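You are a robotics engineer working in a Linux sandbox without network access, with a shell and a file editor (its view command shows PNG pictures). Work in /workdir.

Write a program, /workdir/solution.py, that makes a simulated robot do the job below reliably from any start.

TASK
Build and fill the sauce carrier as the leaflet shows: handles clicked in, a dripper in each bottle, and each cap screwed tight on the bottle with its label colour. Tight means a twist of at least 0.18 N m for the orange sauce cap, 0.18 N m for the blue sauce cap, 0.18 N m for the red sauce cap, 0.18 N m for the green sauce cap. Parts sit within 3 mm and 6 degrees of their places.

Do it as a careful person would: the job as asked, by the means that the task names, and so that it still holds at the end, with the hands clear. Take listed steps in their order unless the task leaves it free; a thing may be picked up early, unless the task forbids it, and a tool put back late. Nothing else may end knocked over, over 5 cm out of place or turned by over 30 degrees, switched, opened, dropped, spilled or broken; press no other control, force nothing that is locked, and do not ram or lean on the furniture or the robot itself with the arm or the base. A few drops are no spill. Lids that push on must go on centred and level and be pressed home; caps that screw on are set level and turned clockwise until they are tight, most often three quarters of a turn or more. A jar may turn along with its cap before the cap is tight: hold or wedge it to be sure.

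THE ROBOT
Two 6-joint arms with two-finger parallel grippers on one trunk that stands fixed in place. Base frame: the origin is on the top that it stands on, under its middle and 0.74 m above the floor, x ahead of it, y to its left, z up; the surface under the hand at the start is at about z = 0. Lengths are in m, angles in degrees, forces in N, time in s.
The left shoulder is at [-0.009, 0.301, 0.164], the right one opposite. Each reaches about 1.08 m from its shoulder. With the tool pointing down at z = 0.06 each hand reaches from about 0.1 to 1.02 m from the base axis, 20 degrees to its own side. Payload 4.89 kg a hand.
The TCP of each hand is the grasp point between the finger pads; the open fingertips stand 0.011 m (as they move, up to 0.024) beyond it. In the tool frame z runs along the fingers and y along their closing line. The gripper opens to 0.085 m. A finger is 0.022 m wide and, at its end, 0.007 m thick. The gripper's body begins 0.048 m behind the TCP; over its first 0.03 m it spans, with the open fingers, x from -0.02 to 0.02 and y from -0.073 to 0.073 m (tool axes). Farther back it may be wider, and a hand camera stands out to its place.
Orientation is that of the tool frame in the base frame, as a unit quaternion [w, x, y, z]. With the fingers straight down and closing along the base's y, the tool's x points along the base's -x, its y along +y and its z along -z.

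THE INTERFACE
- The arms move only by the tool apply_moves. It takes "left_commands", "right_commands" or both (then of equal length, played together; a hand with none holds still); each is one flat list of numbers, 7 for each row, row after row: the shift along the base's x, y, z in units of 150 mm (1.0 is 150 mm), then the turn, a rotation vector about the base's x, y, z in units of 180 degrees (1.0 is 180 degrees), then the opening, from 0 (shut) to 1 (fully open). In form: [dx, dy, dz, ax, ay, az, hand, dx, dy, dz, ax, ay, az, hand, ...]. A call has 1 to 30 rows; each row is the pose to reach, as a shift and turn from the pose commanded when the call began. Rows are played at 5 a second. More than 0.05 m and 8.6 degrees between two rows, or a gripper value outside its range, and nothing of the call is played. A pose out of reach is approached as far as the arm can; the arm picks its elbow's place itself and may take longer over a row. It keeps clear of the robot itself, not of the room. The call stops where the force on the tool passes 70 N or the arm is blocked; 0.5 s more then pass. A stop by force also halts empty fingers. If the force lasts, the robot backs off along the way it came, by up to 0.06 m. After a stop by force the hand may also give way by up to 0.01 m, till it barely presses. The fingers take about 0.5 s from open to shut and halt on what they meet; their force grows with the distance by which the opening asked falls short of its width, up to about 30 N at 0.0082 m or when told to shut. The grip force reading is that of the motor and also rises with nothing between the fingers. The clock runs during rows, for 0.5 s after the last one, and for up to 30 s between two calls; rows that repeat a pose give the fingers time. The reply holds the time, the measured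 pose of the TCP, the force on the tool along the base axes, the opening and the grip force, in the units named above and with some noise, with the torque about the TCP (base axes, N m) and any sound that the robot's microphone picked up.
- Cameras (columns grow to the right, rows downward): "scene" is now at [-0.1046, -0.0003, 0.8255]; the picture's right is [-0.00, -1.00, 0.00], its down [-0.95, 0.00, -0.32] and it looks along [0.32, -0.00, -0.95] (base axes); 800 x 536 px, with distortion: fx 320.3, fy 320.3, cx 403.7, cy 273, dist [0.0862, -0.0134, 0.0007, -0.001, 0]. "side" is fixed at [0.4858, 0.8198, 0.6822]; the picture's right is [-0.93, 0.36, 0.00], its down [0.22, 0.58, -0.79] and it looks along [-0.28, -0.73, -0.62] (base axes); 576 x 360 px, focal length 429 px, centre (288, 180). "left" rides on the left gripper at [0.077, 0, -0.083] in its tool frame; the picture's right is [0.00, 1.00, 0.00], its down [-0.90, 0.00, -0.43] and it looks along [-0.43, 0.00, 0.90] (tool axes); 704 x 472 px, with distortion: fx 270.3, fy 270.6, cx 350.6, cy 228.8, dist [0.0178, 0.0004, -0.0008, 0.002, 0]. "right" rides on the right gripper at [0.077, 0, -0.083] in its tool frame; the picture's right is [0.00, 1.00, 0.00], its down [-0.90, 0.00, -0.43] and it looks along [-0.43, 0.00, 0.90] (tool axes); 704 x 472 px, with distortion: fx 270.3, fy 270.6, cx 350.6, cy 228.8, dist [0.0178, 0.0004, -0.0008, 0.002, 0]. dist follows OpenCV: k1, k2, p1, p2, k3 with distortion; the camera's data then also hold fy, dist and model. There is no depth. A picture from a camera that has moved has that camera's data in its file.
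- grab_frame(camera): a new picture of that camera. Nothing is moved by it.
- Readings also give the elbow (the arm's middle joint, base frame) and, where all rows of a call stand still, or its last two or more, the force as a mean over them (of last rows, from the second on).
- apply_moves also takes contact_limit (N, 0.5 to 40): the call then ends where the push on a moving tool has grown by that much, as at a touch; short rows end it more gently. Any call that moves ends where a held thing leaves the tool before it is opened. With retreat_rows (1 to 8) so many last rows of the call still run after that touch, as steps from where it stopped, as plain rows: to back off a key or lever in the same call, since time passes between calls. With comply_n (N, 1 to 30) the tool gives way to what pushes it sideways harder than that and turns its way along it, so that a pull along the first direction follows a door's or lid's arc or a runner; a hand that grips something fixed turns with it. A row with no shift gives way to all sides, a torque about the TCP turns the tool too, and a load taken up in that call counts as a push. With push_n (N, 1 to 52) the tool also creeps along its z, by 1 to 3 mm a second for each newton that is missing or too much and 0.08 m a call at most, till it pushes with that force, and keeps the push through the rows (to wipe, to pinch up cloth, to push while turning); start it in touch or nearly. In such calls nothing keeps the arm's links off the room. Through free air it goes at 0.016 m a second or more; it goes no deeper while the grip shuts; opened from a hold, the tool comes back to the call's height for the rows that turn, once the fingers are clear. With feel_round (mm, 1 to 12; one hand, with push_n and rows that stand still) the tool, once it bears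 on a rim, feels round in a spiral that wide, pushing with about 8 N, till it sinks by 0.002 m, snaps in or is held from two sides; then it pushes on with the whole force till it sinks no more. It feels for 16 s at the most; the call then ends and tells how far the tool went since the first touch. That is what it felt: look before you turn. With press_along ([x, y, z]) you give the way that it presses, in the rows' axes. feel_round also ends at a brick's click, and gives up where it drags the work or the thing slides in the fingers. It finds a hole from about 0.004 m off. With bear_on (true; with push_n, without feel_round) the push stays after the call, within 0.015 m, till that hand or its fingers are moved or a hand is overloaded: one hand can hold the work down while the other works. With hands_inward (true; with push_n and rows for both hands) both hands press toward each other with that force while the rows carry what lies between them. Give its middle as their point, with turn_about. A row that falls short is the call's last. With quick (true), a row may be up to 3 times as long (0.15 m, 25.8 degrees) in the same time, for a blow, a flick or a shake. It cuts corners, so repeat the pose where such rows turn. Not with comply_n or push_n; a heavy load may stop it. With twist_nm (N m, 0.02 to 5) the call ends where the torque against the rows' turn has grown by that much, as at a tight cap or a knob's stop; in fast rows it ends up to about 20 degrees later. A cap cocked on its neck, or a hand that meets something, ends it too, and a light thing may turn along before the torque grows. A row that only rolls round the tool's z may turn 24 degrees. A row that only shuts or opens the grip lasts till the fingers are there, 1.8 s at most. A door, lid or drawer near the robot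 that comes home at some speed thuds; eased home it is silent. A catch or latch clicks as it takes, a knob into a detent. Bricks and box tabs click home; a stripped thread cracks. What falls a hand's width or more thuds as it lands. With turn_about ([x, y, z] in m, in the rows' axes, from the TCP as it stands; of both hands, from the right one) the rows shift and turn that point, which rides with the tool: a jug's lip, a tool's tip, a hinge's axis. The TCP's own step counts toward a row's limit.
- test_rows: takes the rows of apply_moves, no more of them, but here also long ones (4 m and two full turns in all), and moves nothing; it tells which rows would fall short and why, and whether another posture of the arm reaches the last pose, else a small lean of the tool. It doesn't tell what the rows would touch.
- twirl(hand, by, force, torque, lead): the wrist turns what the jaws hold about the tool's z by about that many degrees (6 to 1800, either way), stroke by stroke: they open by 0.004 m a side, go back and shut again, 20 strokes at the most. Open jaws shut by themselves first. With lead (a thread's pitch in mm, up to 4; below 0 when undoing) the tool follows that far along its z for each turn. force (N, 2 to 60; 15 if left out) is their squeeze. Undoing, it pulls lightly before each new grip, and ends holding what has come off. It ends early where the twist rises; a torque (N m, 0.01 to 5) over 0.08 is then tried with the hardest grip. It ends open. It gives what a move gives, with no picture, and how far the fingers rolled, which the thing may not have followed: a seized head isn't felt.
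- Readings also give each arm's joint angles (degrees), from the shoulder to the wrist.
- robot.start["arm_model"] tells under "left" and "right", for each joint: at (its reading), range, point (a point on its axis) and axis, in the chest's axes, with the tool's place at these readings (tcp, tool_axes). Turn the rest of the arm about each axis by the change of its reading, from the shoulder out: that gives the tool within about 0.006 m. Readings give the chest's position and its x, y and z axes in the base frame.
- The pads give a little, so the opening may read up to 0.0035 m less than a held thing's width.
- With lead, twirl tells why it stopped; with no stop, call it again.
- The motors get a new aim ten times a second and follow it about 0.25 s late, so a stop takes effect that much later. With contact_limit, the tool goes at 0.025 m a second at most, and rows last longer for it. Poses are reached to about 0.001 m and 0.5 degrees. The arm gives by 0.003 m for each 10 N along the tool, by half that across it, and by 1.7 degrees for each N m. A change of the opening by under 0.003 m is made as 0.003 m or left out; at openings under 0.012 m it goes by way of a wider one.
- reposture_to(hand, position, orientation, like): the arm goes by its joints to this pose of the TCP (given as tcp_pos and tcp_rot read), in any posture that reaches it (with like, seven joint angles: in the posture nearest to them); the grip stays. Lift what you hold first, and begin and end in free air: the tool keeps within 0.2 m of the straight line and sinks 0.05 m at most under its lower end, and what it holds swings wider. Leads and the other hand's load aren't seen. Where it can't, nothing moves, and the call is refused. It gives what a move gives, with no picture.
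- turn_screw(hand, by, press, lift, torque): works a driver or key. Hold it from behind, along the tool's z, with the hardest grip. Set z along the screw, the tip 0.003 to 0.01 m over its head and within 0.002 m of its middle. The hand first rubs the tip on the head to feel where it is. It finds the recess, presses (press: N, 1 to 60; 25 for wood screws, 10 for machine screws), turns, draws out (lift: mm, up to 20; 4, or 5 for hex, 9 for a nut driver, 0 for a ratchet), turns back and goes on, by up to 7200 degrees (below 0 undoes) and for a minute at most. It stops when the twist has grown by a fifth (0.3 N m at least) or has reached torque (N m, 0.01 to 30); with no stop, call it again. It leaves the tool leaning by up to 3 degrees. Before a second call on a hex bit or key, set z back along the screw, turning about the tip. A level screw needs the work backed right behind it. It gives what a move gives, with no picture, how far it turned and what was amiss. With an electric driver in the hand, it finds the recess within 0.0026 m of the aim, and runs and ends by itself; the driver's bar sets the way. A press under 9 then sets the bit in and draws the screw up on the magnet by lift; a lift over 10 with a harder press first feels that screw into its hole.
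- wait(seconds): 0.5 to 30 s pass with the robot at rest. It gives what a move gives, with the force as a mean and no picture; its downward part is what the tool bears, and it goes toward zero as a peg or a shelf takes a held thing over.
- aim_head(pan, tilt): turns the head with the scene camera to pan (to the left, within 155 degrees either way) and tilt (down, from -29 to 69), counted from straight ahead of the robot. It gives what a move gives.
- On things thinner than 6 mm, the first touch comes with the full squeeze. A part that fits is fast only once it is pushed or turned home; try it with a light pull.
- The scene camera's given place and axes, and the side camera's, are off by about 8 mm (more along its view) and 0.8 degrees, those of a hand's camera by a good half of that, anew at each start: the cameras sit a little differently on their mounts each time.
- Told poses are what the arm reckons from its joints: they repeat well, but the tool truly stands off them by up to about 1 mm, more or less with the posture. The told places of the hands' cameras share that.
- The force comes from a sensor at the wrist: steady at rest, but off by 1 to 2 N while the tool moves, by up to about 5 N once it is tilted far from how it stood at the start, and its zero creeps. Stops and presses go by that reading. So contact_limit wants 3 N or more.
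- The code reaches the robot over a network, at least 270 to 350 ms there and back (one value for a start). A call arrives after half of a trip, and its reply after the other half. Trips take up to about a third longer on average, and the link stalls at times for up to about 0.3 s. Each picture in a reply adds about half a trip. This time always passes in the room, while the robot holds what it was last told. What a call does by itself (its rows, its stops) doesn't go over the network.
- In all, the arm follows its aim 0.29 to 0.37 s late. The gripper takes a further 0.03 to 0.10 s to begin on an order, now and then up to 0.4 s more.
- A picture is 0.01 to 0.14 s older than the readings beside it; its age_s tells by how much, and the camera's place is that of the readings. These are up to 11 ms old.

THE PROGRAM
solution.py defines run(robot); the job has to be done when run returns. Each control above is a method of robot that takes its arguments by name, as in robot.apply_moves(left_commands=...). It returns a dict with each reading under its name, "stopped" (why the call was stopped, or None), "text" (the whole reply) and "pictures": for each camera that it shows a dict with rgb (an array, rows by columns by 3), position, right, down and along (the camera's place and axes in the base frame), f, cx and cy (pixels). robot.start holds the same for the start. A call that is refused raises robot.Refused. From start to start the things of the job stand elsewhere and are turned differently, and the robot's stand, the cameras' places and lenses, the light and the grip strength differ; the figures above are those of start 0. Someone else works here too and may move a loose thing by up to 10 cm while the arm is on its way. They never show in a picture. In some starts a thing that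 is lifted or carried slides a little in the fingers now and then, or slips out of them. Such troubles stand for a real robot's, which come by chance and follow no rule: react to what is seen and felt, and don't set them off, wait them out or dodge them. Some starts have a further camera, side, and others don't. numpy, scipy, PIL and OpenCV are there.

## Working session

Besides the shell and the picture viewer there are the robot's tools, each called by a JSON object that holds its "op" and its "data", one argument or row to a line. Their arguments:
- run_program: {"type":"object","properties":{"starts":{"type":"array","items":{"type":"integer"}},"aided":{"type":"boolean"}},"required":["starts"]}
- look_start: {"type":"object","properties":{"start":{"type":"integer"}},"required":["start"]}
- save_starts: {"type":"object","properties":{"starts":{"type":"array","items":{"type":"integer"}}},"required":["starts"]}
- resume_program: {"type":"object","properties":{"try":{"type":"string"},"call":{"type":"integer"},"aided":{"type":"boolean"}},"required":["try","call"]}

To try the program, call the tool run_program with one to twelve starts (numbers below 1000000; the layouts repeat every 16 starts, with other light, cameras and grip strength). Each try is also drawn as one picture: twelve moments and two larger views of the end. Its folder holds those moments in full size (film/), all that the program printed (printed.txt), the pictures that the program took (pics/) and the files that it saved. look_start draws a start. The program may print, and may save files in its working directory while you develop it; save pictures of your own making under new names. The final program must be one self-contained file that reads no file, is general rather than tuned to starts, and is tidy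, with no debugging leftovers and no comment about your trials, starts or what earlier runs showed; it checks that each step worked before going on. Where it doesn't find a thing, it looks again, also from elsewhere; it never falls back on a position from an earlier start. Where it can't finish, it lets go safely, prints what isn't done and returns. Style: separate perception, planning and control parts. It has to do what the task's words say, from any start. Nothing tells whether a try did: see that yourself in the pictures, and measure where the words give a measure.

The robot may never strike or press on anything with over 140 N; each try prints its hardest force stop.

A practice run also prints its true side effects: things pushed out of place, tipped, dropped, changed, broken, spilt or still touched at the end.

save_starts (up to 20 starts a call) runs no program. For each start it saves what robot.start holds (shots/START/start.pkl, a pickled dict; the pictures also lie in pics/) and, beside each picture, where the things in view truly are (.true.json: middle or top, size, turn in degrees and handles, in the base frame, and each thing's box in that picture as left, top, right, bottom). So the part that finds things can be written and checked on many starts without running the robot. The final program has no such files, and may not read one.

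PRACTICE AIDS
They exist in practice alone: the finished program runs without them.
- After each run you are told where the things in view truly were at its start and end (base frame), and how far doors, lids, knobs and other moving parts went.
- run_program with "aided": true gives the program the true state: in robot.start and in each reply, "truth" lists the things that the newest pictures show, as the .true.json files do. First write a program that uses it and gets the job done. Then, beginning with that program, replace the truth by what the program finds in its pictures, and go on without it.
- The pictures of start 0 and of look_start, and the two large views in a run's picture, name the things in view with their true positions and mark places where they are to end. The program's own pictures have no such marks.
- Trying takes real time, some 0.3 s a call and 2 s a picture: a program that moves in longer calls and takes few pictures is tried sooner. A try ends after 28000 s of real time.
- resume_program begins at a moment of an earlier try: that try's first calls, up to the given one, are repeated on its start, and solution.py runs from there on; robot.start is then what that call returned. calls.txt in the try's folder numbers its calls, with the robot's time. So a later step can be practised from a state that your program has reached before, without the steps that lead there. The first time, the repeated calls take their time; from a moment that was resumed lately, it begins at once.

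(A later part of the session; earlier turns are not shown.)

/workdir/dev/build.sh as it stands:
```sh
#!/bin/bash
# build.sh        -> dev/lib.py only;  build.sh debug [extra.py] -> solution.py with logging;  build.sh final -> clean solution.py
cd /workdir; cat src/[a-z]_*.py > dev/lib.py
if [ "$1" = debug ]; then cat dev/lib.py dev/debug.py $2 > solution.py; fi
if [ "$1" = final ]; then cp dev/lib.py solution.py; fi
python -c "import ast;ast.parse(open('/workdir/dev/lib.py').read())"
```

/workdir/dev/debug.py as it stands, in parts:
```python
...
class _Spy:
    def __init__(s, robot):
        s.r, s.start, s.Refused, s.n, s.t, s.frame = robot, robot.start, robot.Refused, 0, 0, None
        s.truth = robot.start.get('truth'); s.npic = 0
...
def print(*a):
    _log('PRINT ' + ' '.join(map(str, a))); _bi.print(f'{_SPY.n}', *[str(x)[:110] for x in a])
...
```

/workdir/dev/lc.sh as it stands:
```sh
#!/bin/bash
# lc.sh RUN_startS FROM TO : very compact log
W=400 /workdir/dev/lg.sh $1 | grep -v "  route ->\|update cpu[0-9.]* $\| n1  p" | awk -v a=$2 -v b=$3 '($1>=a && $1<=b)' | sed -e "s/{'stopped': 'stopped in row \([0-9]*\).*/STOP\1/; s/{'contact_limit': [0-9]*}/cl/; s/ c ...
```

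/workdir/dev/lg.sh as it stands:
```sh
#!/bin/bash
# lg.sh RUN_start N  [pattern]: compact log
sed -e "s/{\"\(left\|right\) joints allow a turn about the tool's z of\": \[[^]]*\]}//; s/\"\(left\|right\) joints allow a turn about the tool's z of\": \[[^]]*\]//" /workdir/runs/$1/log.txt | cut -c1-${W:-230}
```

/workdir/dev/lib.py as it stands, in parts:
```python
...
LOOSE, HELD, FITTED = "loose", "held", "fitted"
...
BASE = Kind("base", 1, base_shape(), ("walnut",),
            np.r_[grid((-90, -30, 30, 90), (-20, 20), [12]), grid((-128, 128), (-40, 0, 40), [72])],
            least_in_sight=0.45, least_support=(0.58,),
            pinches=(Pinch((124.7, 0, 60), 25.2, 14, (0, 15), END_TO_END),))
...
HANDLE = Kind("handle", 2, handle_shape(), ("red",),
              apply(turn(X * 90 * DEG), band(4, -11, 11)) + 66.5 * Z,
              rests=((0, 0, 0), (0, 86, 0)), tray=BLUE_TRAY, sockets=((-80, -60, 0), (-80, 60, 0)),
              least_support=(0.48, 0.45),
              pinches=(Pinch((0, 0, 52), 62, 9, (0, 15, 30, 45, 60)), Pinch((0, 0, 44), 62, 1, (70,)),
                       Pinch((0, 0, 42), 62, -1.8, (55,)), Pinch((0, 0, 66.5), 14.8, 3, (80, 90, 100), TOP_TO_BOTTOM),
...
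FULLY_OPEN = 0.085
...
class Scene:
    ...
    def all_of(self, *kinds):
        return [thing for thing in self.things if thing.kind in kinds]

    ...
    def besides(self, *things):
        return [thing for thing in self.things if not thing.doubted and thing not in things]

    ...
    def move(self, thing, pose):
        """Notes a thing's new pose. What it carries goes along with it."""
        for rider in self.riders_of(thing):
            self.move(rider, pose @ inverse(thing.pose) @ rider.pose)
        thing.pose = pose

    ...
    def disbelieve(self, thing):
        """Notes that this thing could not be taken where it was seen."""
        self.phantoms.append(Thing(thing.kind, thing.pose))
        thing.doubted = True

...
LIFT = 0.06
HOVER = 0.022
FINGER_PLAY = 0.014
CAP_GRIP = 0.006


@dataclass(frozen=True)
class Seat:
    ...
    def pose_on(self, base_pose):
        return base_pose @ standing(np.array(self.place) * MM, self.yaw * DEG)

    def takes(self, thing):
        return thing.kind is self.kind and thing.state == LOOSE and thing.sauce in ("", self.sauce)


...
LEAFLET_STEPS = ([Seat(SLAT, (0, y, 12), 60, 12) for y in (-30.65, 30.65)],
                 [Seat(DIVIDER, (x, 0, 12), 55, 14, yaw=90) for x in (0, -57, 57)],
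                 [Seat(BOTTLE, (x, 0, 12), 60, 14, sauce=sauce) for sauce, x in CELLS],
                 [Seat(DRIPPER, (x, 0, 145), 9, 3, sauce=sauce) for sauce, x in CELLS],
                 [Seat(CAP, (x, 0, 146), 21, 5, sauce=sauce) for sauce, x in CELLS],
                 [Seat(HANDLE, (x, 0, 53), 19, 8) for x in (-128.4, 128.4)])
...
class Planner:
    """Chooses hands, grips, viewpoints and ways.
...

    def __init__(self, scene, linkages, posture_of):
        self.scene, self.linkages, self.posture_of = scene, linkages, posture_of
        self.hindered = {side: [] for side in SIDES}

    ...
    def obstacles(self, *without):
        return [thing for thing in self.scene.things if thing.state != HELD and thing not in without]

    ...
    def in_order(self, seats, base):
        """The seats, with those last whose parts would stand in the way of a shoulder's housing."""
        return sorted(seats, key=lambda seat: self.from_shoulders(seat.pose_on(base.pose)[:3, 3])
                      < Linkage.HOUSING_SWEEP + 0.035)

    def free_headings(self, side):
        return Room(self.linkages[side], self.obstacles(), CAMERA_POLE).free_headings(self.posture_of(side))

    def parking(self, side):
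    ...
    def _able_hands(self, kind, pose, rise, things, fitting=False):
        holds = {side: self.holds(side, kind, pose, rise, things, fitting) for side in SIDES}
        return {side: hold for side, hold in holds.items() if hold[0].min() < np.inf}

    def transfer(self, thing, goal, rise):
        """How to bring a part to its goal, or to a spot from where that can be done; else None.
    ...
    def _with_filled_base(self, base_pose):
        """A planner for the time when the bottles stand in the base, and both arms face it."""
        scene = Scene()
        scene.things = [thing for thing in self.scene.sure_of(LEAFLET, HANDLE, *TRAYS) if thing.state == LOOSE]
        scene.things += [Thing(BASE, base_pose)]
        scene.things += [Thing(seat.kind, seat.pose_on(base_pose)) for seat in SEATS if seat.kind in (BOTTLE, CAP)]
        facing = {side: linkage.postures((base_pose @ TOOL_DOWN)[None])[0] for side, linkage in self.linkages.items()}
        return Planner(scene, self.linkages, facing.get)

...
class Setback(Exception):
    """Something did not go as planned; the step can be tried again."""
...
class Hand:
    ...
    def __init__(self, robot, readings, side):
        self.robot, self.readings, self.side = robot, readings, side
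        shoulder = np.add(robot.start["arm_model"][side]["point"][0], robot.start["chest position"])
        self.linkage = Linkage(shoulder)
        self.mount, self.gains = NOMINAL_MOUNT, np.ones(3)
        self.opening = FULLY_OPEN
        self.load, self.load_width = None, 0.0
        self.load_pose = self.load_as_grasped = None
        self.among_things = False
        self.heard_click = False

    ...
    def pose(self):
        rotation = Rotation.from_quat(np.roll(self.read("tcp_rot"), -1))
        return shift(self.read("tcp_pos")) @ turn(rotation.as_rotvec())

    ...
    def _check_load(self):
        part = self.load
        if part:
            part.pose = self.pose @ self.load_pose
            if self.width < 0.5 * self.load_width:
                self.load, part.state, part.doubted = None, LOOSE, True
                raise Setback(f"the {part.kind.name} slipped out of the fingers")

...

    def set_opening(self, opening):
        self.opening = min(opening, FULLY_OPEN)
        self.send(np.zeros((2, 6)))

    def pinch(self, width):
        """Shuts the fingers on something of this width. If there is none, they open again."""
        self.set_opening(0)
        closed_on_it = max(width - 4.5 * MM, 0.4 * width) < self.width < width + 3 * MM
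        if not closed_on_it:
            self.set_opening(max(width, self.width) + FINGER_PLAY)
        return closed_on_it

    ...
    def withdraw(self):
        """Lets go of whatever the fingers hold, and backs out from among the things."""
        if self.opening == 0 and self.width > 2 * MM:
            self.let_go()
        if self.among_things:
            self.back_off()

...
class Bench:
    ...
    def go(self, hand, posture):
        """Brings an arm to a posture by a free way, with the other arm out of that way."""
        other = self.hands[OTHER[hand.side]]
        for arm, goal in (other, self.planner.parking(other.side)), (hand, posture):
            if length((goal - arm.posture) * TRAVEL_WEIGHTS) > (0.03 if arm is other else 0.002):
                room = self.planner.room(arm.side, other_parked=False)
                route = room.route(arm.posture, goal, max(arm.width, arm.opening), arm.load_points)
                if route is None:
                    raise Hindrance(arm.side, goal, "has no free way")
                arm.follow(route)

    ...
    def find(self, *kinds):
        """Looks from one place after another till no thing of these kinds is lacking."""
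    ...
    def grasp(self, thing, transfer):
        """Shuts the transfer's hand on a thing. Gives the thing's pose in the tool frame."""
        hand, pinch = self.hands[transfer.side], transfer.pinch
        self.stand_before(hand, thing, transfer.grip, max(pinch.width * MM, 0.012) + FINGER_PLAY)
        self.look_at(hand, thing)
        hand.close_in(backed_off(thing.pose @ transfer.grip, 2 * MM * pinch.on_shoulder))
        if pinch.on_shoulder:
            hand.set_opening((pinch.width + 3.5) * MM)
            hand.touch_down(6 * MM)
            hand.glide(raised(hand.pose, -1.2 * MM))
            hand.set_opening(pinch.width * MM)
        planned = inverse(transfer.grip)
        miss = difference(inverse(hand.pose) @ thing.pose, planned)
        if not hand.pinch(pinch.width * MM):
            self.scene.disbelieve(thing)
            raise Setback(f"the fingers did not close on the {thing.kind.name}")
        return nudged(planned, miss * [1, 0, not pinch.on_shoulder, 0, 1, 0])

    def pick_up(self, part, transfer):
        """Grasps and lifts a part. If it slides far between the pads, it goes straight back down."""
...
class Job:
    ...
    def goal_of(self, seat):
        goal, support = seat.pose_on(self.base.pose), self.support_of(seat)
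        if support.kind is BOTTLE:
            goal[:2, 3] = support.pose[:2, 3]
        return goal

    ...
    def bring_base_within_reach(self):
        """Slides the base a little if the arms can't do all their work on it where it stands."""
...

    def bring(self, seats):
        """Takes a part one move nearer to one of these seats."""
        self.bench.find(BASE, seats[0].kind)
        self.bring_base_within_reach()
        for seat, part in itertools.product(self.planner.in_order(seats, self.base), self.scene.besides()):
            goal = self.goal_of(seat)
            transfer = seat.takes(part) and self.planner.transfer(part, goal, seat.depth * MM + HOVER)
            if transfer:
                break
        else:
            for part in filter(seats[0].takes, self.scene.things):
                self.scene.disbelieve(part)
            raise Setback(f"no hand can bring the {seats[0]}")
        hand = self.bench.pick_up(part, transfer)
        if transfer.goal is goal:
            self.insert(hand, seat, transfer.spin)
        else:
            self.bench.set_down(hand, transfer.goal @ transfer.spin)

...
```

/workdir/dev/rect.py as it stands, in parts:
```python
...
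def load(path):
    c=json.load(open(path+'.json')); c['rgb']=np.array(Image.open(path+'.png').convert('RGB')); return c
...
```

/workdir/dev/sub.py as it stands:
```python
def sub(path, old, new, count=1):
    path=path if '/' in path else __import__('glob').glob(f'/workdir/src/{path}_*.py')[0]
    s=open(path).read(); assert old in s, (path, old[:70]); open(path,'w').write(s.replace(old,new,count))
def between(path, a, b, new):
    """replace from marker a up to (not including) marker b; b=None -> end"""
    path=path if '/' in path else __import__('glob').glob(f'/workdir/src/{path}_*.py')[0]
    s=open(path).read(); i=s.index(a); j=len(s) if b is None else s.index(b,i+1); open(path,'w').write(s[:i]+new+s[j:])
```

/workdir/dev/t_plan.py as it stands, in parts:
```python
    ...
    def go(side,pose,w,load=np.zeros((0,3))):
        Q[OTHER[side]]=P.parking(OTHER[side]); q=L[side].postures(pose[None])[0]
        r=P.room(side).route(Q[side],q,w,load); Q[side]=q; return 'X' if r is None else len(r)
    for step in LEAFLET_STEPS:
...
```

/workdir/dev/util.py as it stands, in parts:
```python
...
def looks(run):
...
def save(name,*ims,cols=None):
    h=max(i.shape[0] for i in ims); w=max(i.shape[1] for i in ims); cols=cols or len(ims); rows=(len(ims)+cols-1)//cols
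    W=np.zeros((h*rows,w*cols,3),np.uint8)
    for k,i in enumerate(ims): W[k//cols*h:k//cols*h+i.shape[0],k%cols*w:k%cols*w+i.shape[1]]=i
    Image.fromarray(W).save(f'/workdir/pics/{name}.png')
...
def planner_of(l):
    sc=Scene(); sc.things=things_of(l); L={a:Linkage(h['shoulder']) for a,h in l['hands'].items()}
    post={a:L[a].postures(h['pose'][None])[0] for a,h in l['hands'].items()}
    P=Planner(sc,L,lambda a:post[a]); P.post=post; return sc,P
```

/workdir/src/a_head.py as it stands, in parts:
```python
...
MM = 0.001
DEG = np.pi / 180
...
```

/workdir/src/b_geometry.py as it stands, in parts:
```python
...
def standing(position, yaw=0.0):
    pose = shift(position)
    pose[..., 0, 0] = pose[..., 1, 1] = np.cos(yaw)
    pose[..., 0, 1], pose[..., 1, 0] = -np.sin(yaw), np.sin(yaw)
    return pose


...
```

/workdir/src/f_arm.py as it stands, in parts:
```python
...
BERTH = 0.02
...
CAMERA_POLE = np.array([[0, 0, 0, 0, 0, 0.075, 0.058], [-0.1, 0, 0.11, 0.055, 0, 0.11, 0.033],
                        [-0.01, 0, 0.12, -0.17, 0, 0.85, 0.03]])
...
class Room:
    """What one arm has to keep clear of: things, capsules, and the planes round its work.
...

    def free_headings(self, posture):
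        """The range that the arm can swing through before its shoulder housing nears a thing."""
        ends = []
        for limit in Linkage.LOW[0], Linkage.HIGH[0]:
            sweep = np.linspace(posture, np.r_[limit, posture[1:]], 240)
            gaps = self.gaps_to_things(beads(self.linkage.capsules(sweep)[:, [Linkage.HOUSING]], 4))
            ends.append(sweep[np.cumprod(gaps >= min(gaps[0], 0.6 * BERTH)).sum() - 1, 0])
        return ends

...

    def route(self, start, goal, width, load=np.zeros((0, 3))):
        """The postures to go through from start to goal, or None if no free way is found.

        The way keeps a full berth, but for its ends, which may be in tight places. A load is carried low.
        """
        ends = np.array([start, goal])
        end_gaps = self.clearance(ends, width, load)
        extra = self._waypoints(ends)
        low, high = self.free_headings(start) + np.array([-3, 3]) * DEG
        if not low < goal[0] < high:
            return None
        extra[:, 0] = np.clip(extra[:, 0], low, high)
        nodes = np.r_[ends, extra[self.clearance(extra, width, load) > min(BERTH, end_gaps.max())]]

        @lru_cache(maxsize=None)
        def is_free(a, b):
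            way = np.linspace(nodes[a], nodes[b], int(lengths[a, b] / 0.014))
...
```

```bash
cd /workdir && cat > dev/t_last.py <<'E'
from util import *
# the second handle's plan near the shoulder: sensitivity to the base's pose and to which handle is left
L=looks('028_start76')
l=[l for l in L if sum(t['kind']=='handle' and t['state']==FITTED for t in l['things'])==1 and not any(t['state']==HELD for t in l['things'])][0]
for dx,dy,yaw in [(0,0,-169),(-2,0,-169),(0,2,-169),(-2,2,-169),(-3,3,-170),(2,-2,-169),(-5,4,-170)]:
  for hy in (.71,.59):
    sc,P=planner_of(l); b=sc.all_of(BASE)[0]
    sc.move(b,standing([.327+dx*MM,.273+dy*MM,0],yaw*DEG))
    h=[t for t in sc.all_of(HANDLE) if t.state==LOOSE][0]; h.pose[1,3]=hy
    seat=LEAFLET_STEPS[-1][1]; goal=seat.pose_on(b.pose); things=P.obstacles(h)
    picks=P._able_hands(HANDLE,h.pose,LIFT,things); places=P._able_hands(HANDLE,goal,seat.depth*MM+HOVER,things,fitting=True)
    f=lambda H:{s:[(int(g),int(k),round(float(c[0][g,k]),2),round(c[1][g,k,0]/DEG)) for g,k in np.argwhere(c[0]<9)] for s,c in H.items()}
    print(dx,dy,yaw,hy,np.array(P.free_headings('left'))/DEG,bool(P.transfer(h,goal,seat.depth*MM+HOVER)),'places',f(places), 'picks',[x[:2] for x in f(picks).get('left',[])])
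E
cd dev && python t_last.py
```

```text
0 0 -169 0.71 [-168.  168.] True places {'left': [(3, 1, 0.58, -25), (4, 0, 0.19, -13), (5, 0, 0.58, -25)], 'right': [(0, 1, 1.76, 84), (1, 1, 1.37, 81), (2, 1, 0.98, 76), (3, 1, 0.58, 72), (4, 0, 0.19, 67), (4, 1, 0.19, 67), (5, 0, 0.58, 72), (6, 0, 0.98, 76), (7, 0, 1.37, 81), (8, 0, 1.76, 84)]} picks [(0, 0), (1, 0), (1, 1), (2, 0), (2, 1), (3, 0), (3, 1), (4, 0), (4, 1), (5, 0), (5, 1), (6, 0), (6, 1), (7, 0), (7, 1), (8, 1), (10, 1), (11, 0), (11, 1), (12, 1)]
0 0 -169 0.59 [-168.  168.] True places {'left': [(3, 1, 0.58, -25), (4, 0, 0.19, -13), (5, 0, 0.58, -25)], 'right': [(0, 1, 1.76, 84), (1, 1, 1.37, 81), (2, 1, 0.98, 76), (3, 1, 0.58, 72), (4, 0, 0.19, 67), (4, 1, 0.19, 67), (5, 0, 0.58, 72), (6, 0, 0.98, 76), (7, 0, 1.37, 81), (8, 0, 1.76, 84)]} picks [(1, 1), (2, 1), (3, 1), (4, 0), (4, 1), (5, 0), (6, 0), (7, 0), (8, 0), (11, 1), (12, 0)]
-2 0 -169 0.71 [-168.     43.28] False places {'left': [(3, 1, 0.66, -25), (4, 0, 0.19, -14), (5, 0, 0.58, -25)]} picks []
-2 0 -169 0.59 [-168.     43.28] False places {'left': [(3, 1, 0.66, -25), (4, 0, 0.19, -14), (5, 0, 0.58, -25)]} picks [(8, 0), (11, 1), (12, 0)]
0 2 -169 0.71 [-168.     44.68] False places {'left': [(4, 0, 0.19, -13), (5, 0, 0.58, -24)]} picks []
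0 2 -169 0.59 [-168.     44.68] False places {'left': [(4, 0, 0.19, -13), (5, 0, 0.58, -24)]} picks [(1, 1), (7, 0), (8, 0), (11, 1), (12, 0)]
-2 2 -169 0.71 [-168.     41.89] False places {'left': [(4, 0, 0.19, -13), (5, 0, 0.58, -25)]} picks []
-2 2 -169 0.59 [-168.     41.89] False places {'left': [(4, 0, 0.19, -13), (5, 0, 0.58, -25)]} picks [(8, 0), (11, 1), (12, 0)]
-3 3 -170 0.71 [-168.    39.8] False places {'left': [(4, 0, 0.19, -12), (5, 0, 0.58, -23)]} picks []
-3 3 -170 0.59 [-168.    39.8] False places {'left': [(4, 0, 0.19, -12), (5, 0, 0.58, -23)]} picks []
2 -2 -169 0.71 [-168.  168.] True places {'left': [(3, 1, 0.58, -25), (4, 0, 0.19, -14), (5, 0, 0.58, -25)], 'right': [(0, 1, 1.76, 84), (1, 1, 1.37, 81), (2, 1, 0.98, 76), (3, 1, 0.58, 71), (4, 0, 0.19, 67), (4, 1, 0.19, 67), (5, 0, 0.58, 71), (6, 0, 0.98, 76), (7, 0, 1.37, 81), (8, 0, 1.76, 84)]} picks [(0, 0), (1, 0), (1, 1), (2, 0), (2, 1), (3, 0), (3, 1), (4, 0), (4, 1), (5, 0), (5, 1), (6, 0), (6, 1), (7, 0), (7, 1), (8, 1), (10, 1), (11, 0), (11, 1), (12, 1)]
2 -2 -169 0.59 [-168.  168.] True places {'left': [(3, 1, 0.58, -25), (4, 0, 0.19, -14), (5, 0, 0.58, -25)], 'right': [(0, 1, 1.76, 84), (1, 1, 1.37, 81), (2, 1, 0.98, 76), (3, 1, 0.58, 71), (4, 0, 0.19, 67), (4, 1, 0.19, 67), (5, 0, 0.58, 71), (6, 0, 0.98, 76), (7, 0, 1.37, 81), (8, 0, 1.76, 84)]} picks [(1, 1), (2, 1), (3, 1), (4, 0), (4, 1), (5, 0), (6, 0), (7, 0), (8, 0), (11, 1), (12, 0)]
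-5 4 -170 0.71 [-168.     37.71] False places {'left': [(4, 0, 0.19, -12), (5, 0, 0.58, -23)]} picks []
-5 4 -170 0.59 [-168.     37.71] False places {'left': [(4, 0, 0.19, -12), (5, 0, 0.58, -23)]} picks []
```

```bash
cd /workdir; cat > dev/tmp.py <<'E'
from util import *
import json
fs=sorted(glob.glob('/workdir/runs/029_start116/pics/*.json'))
for f in fs:
    c=json.load(open(f)); n=int(f.split('/')[-1][:3])
    if 290<n<480: print(f.split('/')[-1][:5],np.array(c['position']),np.array(c['along']),c.get('time_s',''),end=' | ')
E
cd dev && python tmp.py; echo; awk '$1>300 && $1<420 {printf "%s:%s:%s ", $1,$2,substr($4,1,1)}' ../runs/029_start116/calls.txt
```

```text
298_r [0.28 0.06 0.31] [-0.38 -0.2  -0.9 ]  | 301_r [ 0.38 -0.18  0.19] [-0.43 -0.   -0.9 ]  | 310_r [ 0.38 -0.18  0.19] [-0.44 -0.   -0.9 ]  | 318_l [ 0.21 -0.14  0.19] [ 0.21 -0.37 -0.9 ]  | 333_l [ 0.21 -0.14  0.18] [ 0.21 -0.37 -0.9 ]  | 336_l [0.32 0.03 0.29] [ 0.3  -0.31 -0.9 ]  | 348_l [0.32 0.03 0.33] [ 0.3  -0.31 -0.9 ]  | 350_l [ 0.16 -0.13  0.19] [ 0.11 -0.42 -0.9 ]  | 361_l [ 0.16 -0.14  0.18] [ 0.11 -0.42 -0.9 ]  | 364_l [0.27 0.04 0.29] [ 0.3  -0.32 -0.9 ]  | 374_l [0.27 0.04 0.33] [ 0.29 -0.31 -0.9 ]  | 376_l [ 0.25 -0.09  0.24] [ 0.21 -0.37 -0.9 ]  | 379_l [ 0.45 -0.13  0.24] [-0.21 -0.37 -0.9 ]  | 381_l [ 0.36 -0.32  0.24] [-0.37  0.22 -0.9 ]  | 388_r [ 0.39 -0.19  0.21] [-0.    0.06 -1.  ]  | 395_r [ 0.39 -0.22  0.2 ] [ 0.01  0.06 -1.  ]  | 398_r [ 0.04 -0.12  0.14] [ 0.71  0.   -0.71]  | 407_r [ 0.19 -0.12  0.2 ] [-0.16 -0.   -0.99]  | 412_r [ 0.14 -0.12  0.2 ] [-0.1  0.  -1. ]  | 414_r [ 0.23 -0.19  0.11] [-0.22  0.84 -0.49]  | 423_r [ 0.22 -0.14  0.19] [-0.11  0.41 -0.9 ]  | 432_r [ 0.22 -0.15  0.18] [-0.12  0.42 -0.9 ]  | 435_r [ 0.28 -0.07  0.29] [-0.1   0.43 -0.9 ]  | 445_r [ 0.28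 -0.07  0.33] [-0.1   0.43 -0.9 ]  | 447_r [ 0.29 -0.24  0.24] [-0.01  0.43 -0.9 ]  | 449_r [ 0.25 -0.39  0.24] [ 0.22  0.37 -0.9 ]  | 451_r [ 0.41 -0.08  0.32] [-0.42 -0.   -0.91]  | 453_r [ 0.09 -0.27  0.24] [ 0.22  0.38 -0.9 ]  | 455_r [ 0.49 -0.23  0.24] [-0.21  0.37 -0.91]  | 458_r [ 0.28 -0.04  0.24] [-0.38 -0.22 -0.9 ]  | 460_r [ 0.49 -0.39  0.24] [-0.22  0.37 -0.9 ]  | 462_r [ 0.18 -0.38  0.33] [ 0.06  0.11 -0.99]  | 464_r [ 0.09 -0.13  0.16] [ 0.   -0.88 -0.48]  | 466_r [ 0.36 -0.52  0.24] [-0.38  0.21 -0.9 ]  | 468_r [0.37 0.03 0.39] [ 0.21 -0.37 -0.9 ]  | 471_r [ 0.09 -0.01  0.24] [ 0.21 -0.37 -0.9 ]  | 474_r [0.33 0.14 0.21] [ 0.   -0.69 -0.73]  | 477_r [ 0.22 -0.16  0.32] [ 0.37 -0.22 -0.9 ]  | 479_r [ 0.38 -0.38  0.15] [-0.76 -0.44 -0.48]  | 
301:760.7:a 302:762.2:a 303:764.3:a 304:764.8:g 305:768.7:a 306:769.1:g 307:779.2:a 308:782.1:a 309:783.3:a 310:784.9:a 311:787.0:a 312:788.4:a 313:790.0:a 314:791.4:a 315:793.4:a 316:793.8:g 317:806.1:a 318:807.5:a 319:808.0:g 320:810.2:a 321:811.9:a 322:813.1:a 323:814.4:a 324:815.5:a 325:816.7:a 326:819.6:a 327:821.2:a 328:823.1:a 329:823.5:g 330:827.1:a 331:827.6:g 332:840.5:a 333:840.9:g 334:855.9:a 335:856.3:g 336:889.1:a 337:893.3:a 338:897.5:a 339:902.8:a 340:907.1:a 341:907.6:g 342:917.3:a 343:920.1:a 344:921.3:a 345:922.5:a 346:924.1:a 347:926.1:a 348:926.6:g 349:938.7:a 350:939.1:g 351:946.7:a 352:948.5:a 353:949.7:a 354:950.9:a 355:954.4:a 356:956.0:a 357:958.0:a 358:962.3:a 359:962.7:g 360:968.8:a 361:971.6:a 362:973.2:a 363:975.1:a 364:975.6:g 365:983.9:a 366:984.4:g 367:987.1:a 368:988.9:a 369:990.1:a 370:993.6:a 371:995.2:a 372:997.2:a 373:1000.3:a 374:1000.8:g 375:1006.8:a 376:1009.6:a 377:1011.2:a 378:1013.1:a 379:1014.6:a 380:1016.2:a 381:1017.8:a 382:1019.8:a 383:1020.3:g 384:1026.2:a 385:1028.0:a 386:1028.4:g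 387:1030.7:a 388:1032.5:a 389:1033.7:a 390:1034.9:a 391:1036.0:a 392:1038.8:a 393:1040.4:a 394:1042.3:a 395:1042.8:g 396:1046.5:a 397:1046.9:g 398:1058.2:a 399:1058.7:g 400:1071.2:a 401:1071.6:g 402:1077.5:a 403:1078.0:g 404:1088.3:a 405:1088.7:g 406:1100.3:a 407:1100.8:g 408:1111.4:a 409:1111.9:g 410:1122.0:a 411:1122.4:g 412:1129.0:a 413:1129.5:g 414:1142.2:a 415:1142.6:g 416:1155.1:a 417:1155.5:g 418:1160.0:a 419:1160.4:g 
```

```bash
cd /workdir && cat > dev/tmp.py <<'E'
from util import *
ims=[cv2.resize(np.array(Image.open(f'/workdir/runs/029_start116/pics/{n}.png').convert('RGB'))[130:330,230:470],None,fx=3,fy=3,interpolation=cv2.INTER_CUBIC) for n in ('301_right','310_right')]
save('a',*ims)
E
cd dev && python tmp.py; cd ..; for r in 028_start64 028_start70; do dev/lc.sh $r 0 999 | grep -v "route\|go_to\|stand_before" | grep -A11 "pick_up < dripper" | grep " mv " | cut -c1-110 | head -20; done
```

```text
295 mv r n7 p[ 390.1 -209.9 110.2] w26.9 F[-0.2 0.5 -0.3] T[-0.08 -0.03 0.02] 
297 mv r n3 p[ 389.9 -208.7 82.3] w26.9 F[ 0. 0.2 -0.1] T[-0.03 0. 0.02] 
298 mv r n10 cl p[ 390.2 -208.8 42.3] w26.9 F[ 0.1 -0.2 -0.1] T[0.05 0.02 0.02] 
302 mv r n2 p[ 390.4 -209.1 42.3] w15.6 F[-0.5 0. -0.3] T[-0.02 -0.06 0.04] 
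303 mv r n5 cl p[ 390.7 -209.1 40. ] w15.6 F[-0.4 0.3 0.8] T[-0.07 -0.04 0.03] STOP5
304 mv r n2 p[ 390.8 -209.1 39.9] w15.6 F[-0.6 0.4 2.5] T[-0.1 -0.01 0.02] 
305 mv r n2 p[ 391. -209.1 40.2] w12.4 F[-1.2 0.3 3.7] T[-0.11 -0.1 0.02] 
306 mv r n2 p[ 391. -209. 40.2] w12.4 F[-1.6 0.1 5.9] T[-0.09 -0.02 0.02] 
307 mv r n5 p[ 390.3 -209. 98.5] w12.4 F[ 0.1 -0.1 -0.3] T[0. 0.01 0.01] 
321 mv r n10 p[ 248.8 -210.4 110.1] w26.9 F[ 0. 0.1 -0.3] T[-0.03 0.01 0. ] 
323 mv r n3 p[ 249.7 -208.9 82.1] w26.9 F[-0.2 0.5 0. ] T[-0.08 -0.04 0.02] 
324 mv r n9 cl p[ 250.6 -210.3 42.2] w26.9 F[-0.5 0.2 0.3] T[-0.05 -0.06 0.02] 
328 mv r n2 p[ 249.9 -209.9 42.2] w16.1 F[-0.2 0.5 0.1] T[-0.08 -0.02 0. ] 
329 mv r n5 cl p[ 250.2 -210. 39.8] w16.1 F[-0.3 0.3 0.9] T[-0.03 -0.05 0.01] STOP5
330 mv r n2 p[ 250.2 -209.9 39.8] w16.1 F[-1.5 -0.4 3.2] T[ 0.02 -0.13 0.01] 
331 mv r n2 p[ 250.2 -210. 39.9] w12.4 F[-1.3 -0.4 4. ] T[-0.03 -0.04 -0.01] 
332 mv r n2 p[ 250.2 -210. 39.9] w12.4 F[-0.9 -0.4 3.4] T[-0.01 -0.03 -0.01] 
333 mv r n5 p[ 249.6 -210.2 98.5] w12.4 F[-0.6 0.1 -0.7] T[-0.02 -0.07 -0.02] 
349 mv r n9 p[ 180.8 -209.3 110.3] w26.9 F[-0.1 0.3 0.4] T[-0.05 0. 0.01] 
351 mv r n3 p[ 179.7 -210.1 82.8] w26.9 F[-0.2 0.1 0.2] T[-0.03 -0.02 0. ] 
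252 mv l n4 p[300. 339.8 110. ] w27.0 F[-0.6 -0.2 -0.4] T[ 0.04 -0.09 0.05] 
254 mv l n3 p[299.9 339.3 82.7] w27.0 F[-1.2 0.4 0.3] T[-0.06 -0.17 0.04] 
255 mv l n10 cl p[299.8 339.1 42.5] w27.0 F[-0.7 0. -0.2] T[ 0.01 -0.09 0.05] 
257 mv l n2 p[300. 339.2 41.5] w15.6 F[-0.5 0. 0.3] T[ 0. -0.07 0.04] 
258 mv l n5 cl p[300.3 339.4 40.1] w15.6 F[-0.3 0.2 1. ] T[ 0.02 -0.02 0.05] STOP5
259 mv l n2 p[299.9 339.7 40.1] w15.6 F[ 0.7 -0.8 3. ] T[ 0.02 -0.04 0.04] 
260 mv l n2 p[300. 339.8 40.4] w12.5 F[-1. 0.4 4.1] T[ 0. -0.03 0.04] 
261 mv l n2 p[300.1 339.8 40.4] w12.5 F[-2. 0. 6.8] T[0. 0.01 0.04] 
262 mv l n5 p[299.5 339.6 98.8] w12.5 F[-0.9 0.2 -0.5] T[-0.02 -0.12 0.02] 
274 mv l n9 p[280.5 354.5 89.4] w35.0 F[-0.6 1. -0.2] T[-0.13 0.01 0.11] 
276 mv l n3 p[264.1 348.2 65.2] w35.0 F[-0.7 0.9 -0.6] T[-0.14 0.03 0.11] 
277 mv l n10 cl p[241.9 344. 32.3] w35.0 F[-0.5 1.2 -0.3] T[-0.15 0.02 0.13] 
283 mv l n2 p[242.1 342.4 32.2] w20.5 F[-1. 1.2 -0.1] T[-0.17 -0.01 0.13] 
284 mv l n5 p[241.8 342.5 91.9] w20.5 F[-0.3 1.3 -0.7] T[-0.2 0.07 0.11] 
286 mv l n6 p[160.2 186.6 88.3] w20.5 F[ 0. 1.3 -0.7] T[-0.2 0.11 0.09] 
288 mv l n7 p[161. 186.4 60.4] w20.5 F[-0.3 1.1 -0.2] T[-0.18 0.02 0.1 ] 
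297 mv l n9 p[150.5 179.5 106.4] w27.0 F[-0.9 0.7 0. ] T[-0.1 -0.1 0.03] 
299 mv l n3 p[149.6 180.4 77.9] w27.0 F[-0.8 0.5 0.5] T[-0.07 -0.09 0.05] 
300 mv l n9 cl p[150.1 180.9 38.3] w27.0 F[-0.4 0.6 0. ] T[-0.09 -0.04 0.06] 
305 mv l n2 p[149.2 179.6 38.2] w16.0 F[-0.5 0.5 0. ] T[-0.08 -0.06 0.04] 
```

View /workdir/pics/a.png

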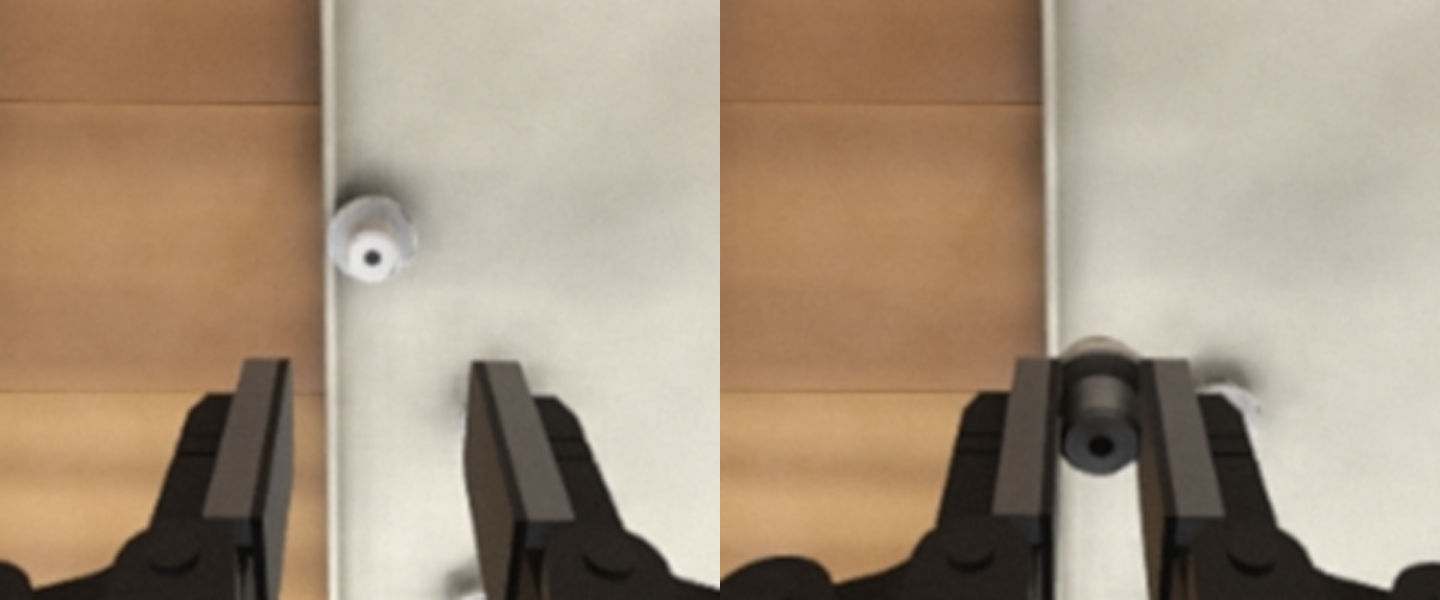

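```bash
cd /workdir; cat > dev/tmp.py <<'E'
from sub import *
sub('h','''        self.opening = FULLY_OPEN
''','''        self.opening, self.gripping = FULLY_OPEN, False
''')
sub('h','''    def set_opening(self, opening):
        self.opening = min(opening, FULLY_OPEN)
''','''    def set_opening(self, opening, gripping=False):
        self.opening, self.gripping = min(opening, FULLY_OPEN), gripping
''')
sub('h','''        self.set_opening(0)
        closed_on_it''','''        self.set_opening(0, gripping=True)
        closed_on_it''')
sub('h','''        if self.opening == 0 and self.width > 2 * MM:''','''        if self.gripping and self.width > 2 * MM:''')
sub('h','''                self.load, part.state, part.doubted = None, LOOSE, True
''','''                self.load, self.gripping = None, False
                part.state, part.doubted = LOOSE, True
''')
sub('i','''            hand.set_opening(pinch.width * MM)
''','''            hand.set_opening(pinch.width * MM, gripping=True)
''')
sub('f','''    def free_headings(self, posture):
        """The range that the arm can swing through before its shoulder housing nears a thing."""''',
'''    def free_headings(self, posture, berth):
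        """The range that the arm can swing through while its shoulder housing gives things this berth."""''')
sub('f','min(gaps[0], 0.6 * BERTH)','min(gaps[0], berth)')
sub('f','''    def route(self, start, goal, width, load=np.zeros((0, 3))):
        """The postures to go through from start to goal, or None if no free way is found.
''','''    def route(self, start, goal, headings, width, load):
        """The postures to go through from start to goal within a range of headings, or None if no way is free.
''')
sub('f','low, high = self.free_headings(start) + np.array([-3, 3]) * DEG','low, high = headings + np.array([-3, 3]) * DEG')
sub('g','CAP_GRIP = 0.006\n','CAP_GRIP = 0.006\nWIDE_BERTH, USUAL_BERTH, TIGHT_BERTH = 0.015, 0.012, 0.005  # between a shoulder\'s housing and things\n')
sub('g','''    def __init__(self, scene, linkages, posture_of):
        self.scene, self.linkages, self.posture_of = scene, linkages, posture_of
''','''    def __init__(self, scene, linkages, posture_of, housing_berth=USUAL_BERTH):
        self.scene, self.linkages, self.posture_of, self.housing_berth = scene, linkages, posture_of, housing_berth
''')
sub('g','''        return Room(self.linkages[side], self.obstacles(), CAMERA_POLE).free_headings(self.posture_of(side))
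''','''        room = Room(self.linkages[side], self.obstacles(), CAMERA_POLE)
        return room.free_headings(self.posture_of(side), self.housing_berth)

    def route(self, side, goal, width, load):
        """The postures through which an arm gets to a goal, past the other arm as it stands; else None."""
        room = self.room(side, other_parked=False)
        return room.route(self.posture_of(side), goal, self.free_headings(side), width, load)
''')
sub('g','return Planner(scene, self.linkages, facing.get)','return Planner(scene, self.linkages, facing.get, WIDE_BERTH)')
sub('i','''                room = self.planner.room(arm.side, other_parked=False)
                route = room.route(arm.posture, goal, max(arm.width, arm.opening), arm.load_points)
''','''                route = self.planner.route(arm.side, goal, max(arm.width, arm.opening), arm.load_points)
''')
between('i','    def bring(self, seats):','        hand = self.bench.pick_up(part, transfer)','''    def choose_transfer(self, seats):
        """Gives one of these seats, its part's pose there, a part for it and the transfer that brings it nearer."""
        for self.planner.housing_berth in USUAL_BERTH, TIGHT_BERTH:
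            for seat, part in itertools.product(self.planner.in_order(seats, self.base), self.scene.besides()):
                goal = self.goal_of(seat)
                transfer = seat.takes(part) and self.planner.transfer(part, goal, seat.depth * MM + HOVER)
                if transfer:
                    return seat, goal, part, transfer
        for part in filter(seats[0].takes, self.scene.things):
            self.scene.disbelieve(part)
        raise Setback(f"no hand can bring the {seats[0]}")

    def bring(self, seats):
        """Takes a part one move nearer to one of these seats."""
        self.bench.find(BASE, seats[0].kind)
        self.bring_base_within_reach()
        seat, goal, part, transfer = self.choose_transfer(seats)
''')
sub('/workdir/dev/t_plan.py','r=P.room(side).route(Q[side],q,w,load)','r=P.route(side,q,w,load)')
E
cd dev && python tmp.py && cd .. && dev/build.sh && python dev/lint.py; grep -n "route" dev/debug.py; cd dev; (python t_plan.py 0 4 12 1 2 3 > /tmp/o1 & python t_plan.py 6 9 15 8 10 > /tmp/o2; wait); cat /tmp/o1 /tmp/o2
```

```text
2457 lines
88:_trace(Room, 'route')
start 0 can finish False 1.6 ('left', array([  0.,   0.,   0.,   0.,   0., -14.])) 31.5
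   sl:L(12) sl:L(12) di:L(12) di:L(12) di:L(12) obo:R(12) bbo:R(12) rbo:R60>RELAY[ 0.1  -0.12](32) rbo:R(22) gbo:R(12) odr:R(12) bdr:R(22) rdr:R(22) gdr:R(12) oca:R(12) bca:L(22) rca:L(22) gca:L(12) ha:R(22) ha:R(12) 87
start 4 can finish False 1.4 ('left', array([ 14.49,  -3.88,   0.  ,   0.  ,   0.  , -14.  ])) 61.1
   sl:L(12) sl:L(12) di:L(12) di:L(12) di:L(12) obo:R(12) bbo:R(12) rbo:R60>RELAY[ 0.25 -0.12](22) rbo:R(22) gbo:R(13) odr:R(22) bdr:R(12) rdr:R(12) !!NO PLAN ['green dripper'] oca:R(12) bca:R45(12) rca:R(22) gca:L(22) ha:R(22) ha:R(22) 113
start 12 can finish False 0.9 ('left', array([  3.88, -14.49,   0.  ,   0.  ,   0.  ,  14.  ])) 25.6
   sl:L(11) sl:L(12) di:L(12) di:L(12) di:L(12) obo:L(12) bbo:L(12) rbo:L(11) gbo:L(13) odr:L(12) bdr:L(12) rdr:L(12) gdr:L(12) oca:L(12) bca:L15(12) rca:L(22) gca:L(22) ha:L(11) ha:L(12) 76
start 1 can finish True 6.6 
   sl:L(12) sl:L(12) di:L(12) di:L(12) di:L(12) obo:L(12) bbo:L(11) rbo:L(12) gbo:L(12) odr:L(12) bdr:L(12) rdr:L(12) gdr:L(22) oca:L(12) bca:L(12) rca:L(12) gca:L(12) ha:L(11) ha:L15(13) 53
start 2 can finish True 6.1 
   sl:L(22) sl:L(12) di:L(12) di:L(12) di:L(12) obo:L(12) bbo:L(12) rbo:L90>RELAY[0.08 0.13](21) rbo:L45>RELAY[0.25 0.13](21) rbo:L(22) gbo:L(12) odr:L(22) bdr:L(22) rdr:R>RELAY[0.35 0.38](21) rdr:L(22) gdr:L35>RELAY[0.35 0.38](21) gdr:L(12) oca:L(12) bca:L(12) rca:L(12) gca:L15(22) ha:L(21) ha:L(13) 126
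start 3 can finish True 6.8 
   sl:L(12) sl:L(11) di:L(12) di:L(12) di:L(12) obo:L(12) bbo:L(12) rbo:L(12) gbo:L(12) odr:L(12) bdr:L(22) rdr:L(22) gdr:L(22) oca:L(12) bca:L(22) rca:L(12) gca:L(22) ha:L(11) ha:L15(12) 40
start 6 can finish False 0.5 ('left', array([ 21.21,  21.21,   0.  ,   0.  ,   0.  , -42.  ])) 130.0
   sl:L(12) sl:L(12) di:L(12) di:L(12) di:L(12) obo:L(12) bbo:L(12) rbo:L(14) gbo:L(12) odr:L(22) bdr:L(12) rdr:L(12) gdr:L35>RELAY[0.3  0.33](11) gdr:L(12) oca:L(12) bca:L15(12) rca:L(12) gca:L(12) ha:L(12) ha:L(22) 182
start 9 can finish False 0.8 ('left', array([ 28.98,   7.76,   0.  ,   0.  ,   0.  , -14.  ])) 47.6
   sl:L(12) sl:L(12) di:L(12) di:L(12) di:L(12) bbo:L(11) rbo:L(12) gbo:L(12) obo:L(12) bdr:L(12) rdr:L(12) gdr:L(12) odr:R>RELAY[0.3  0.33](21) odr:L(22) bca:L(12) rca:L(12) gca:L(12) oca:L(12) ha:L(12) ha:L(23) 91
start 15 can finish False 0.8 ('left', array([ 11.91, -44.43,   0.  ,   0.  ,   0.  ,  14.  ])) 82.0
   sl:L(12) sl:L(11) di:L(12) di:L(12) di:L(12) obo:L(12) bbo:L(12) rbo:L(11) gbo:L(12) odr:L(12) bdr:L(12) rdr:L(12) gdr:L(12) oca:L(12) bca:L(12) rca:L(12) gca:L(12) ha:L(12) ha:L15(23) 128
start 8 can finish True 6.6 
   sl:L(12) sl:L(12) di:L(12) di:L(12) di:L(12) obo:L(12) bbo:L(11) rbo:L(12) gbo:L(12) odr:L(12) bdr:L(12) rdr:L(12) gdr:L(22) oca:L(12) bca:L30(22) rca:L(12) gca:L(12) ha:L(21) ha:L15(14) 53
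start 10 can finish True 5.8 
   sl:L(12) sl:L(12) di:L(12) di:L(12) di:L(12) obo:L(13) bbo:L(11) rbo:L(12) gbo:L(12) odr:L(12) bdr:L(12) rdr:R>RELAY[0.3  0.28](21) rdr:L(22) gdr:R>RELAY[0.3  0.28](21) gdr:L(22) oca:L(12) bca:L15(12) rca:L(12) gca:L(12) ha:L15(22) ha:L15(13) 43
```

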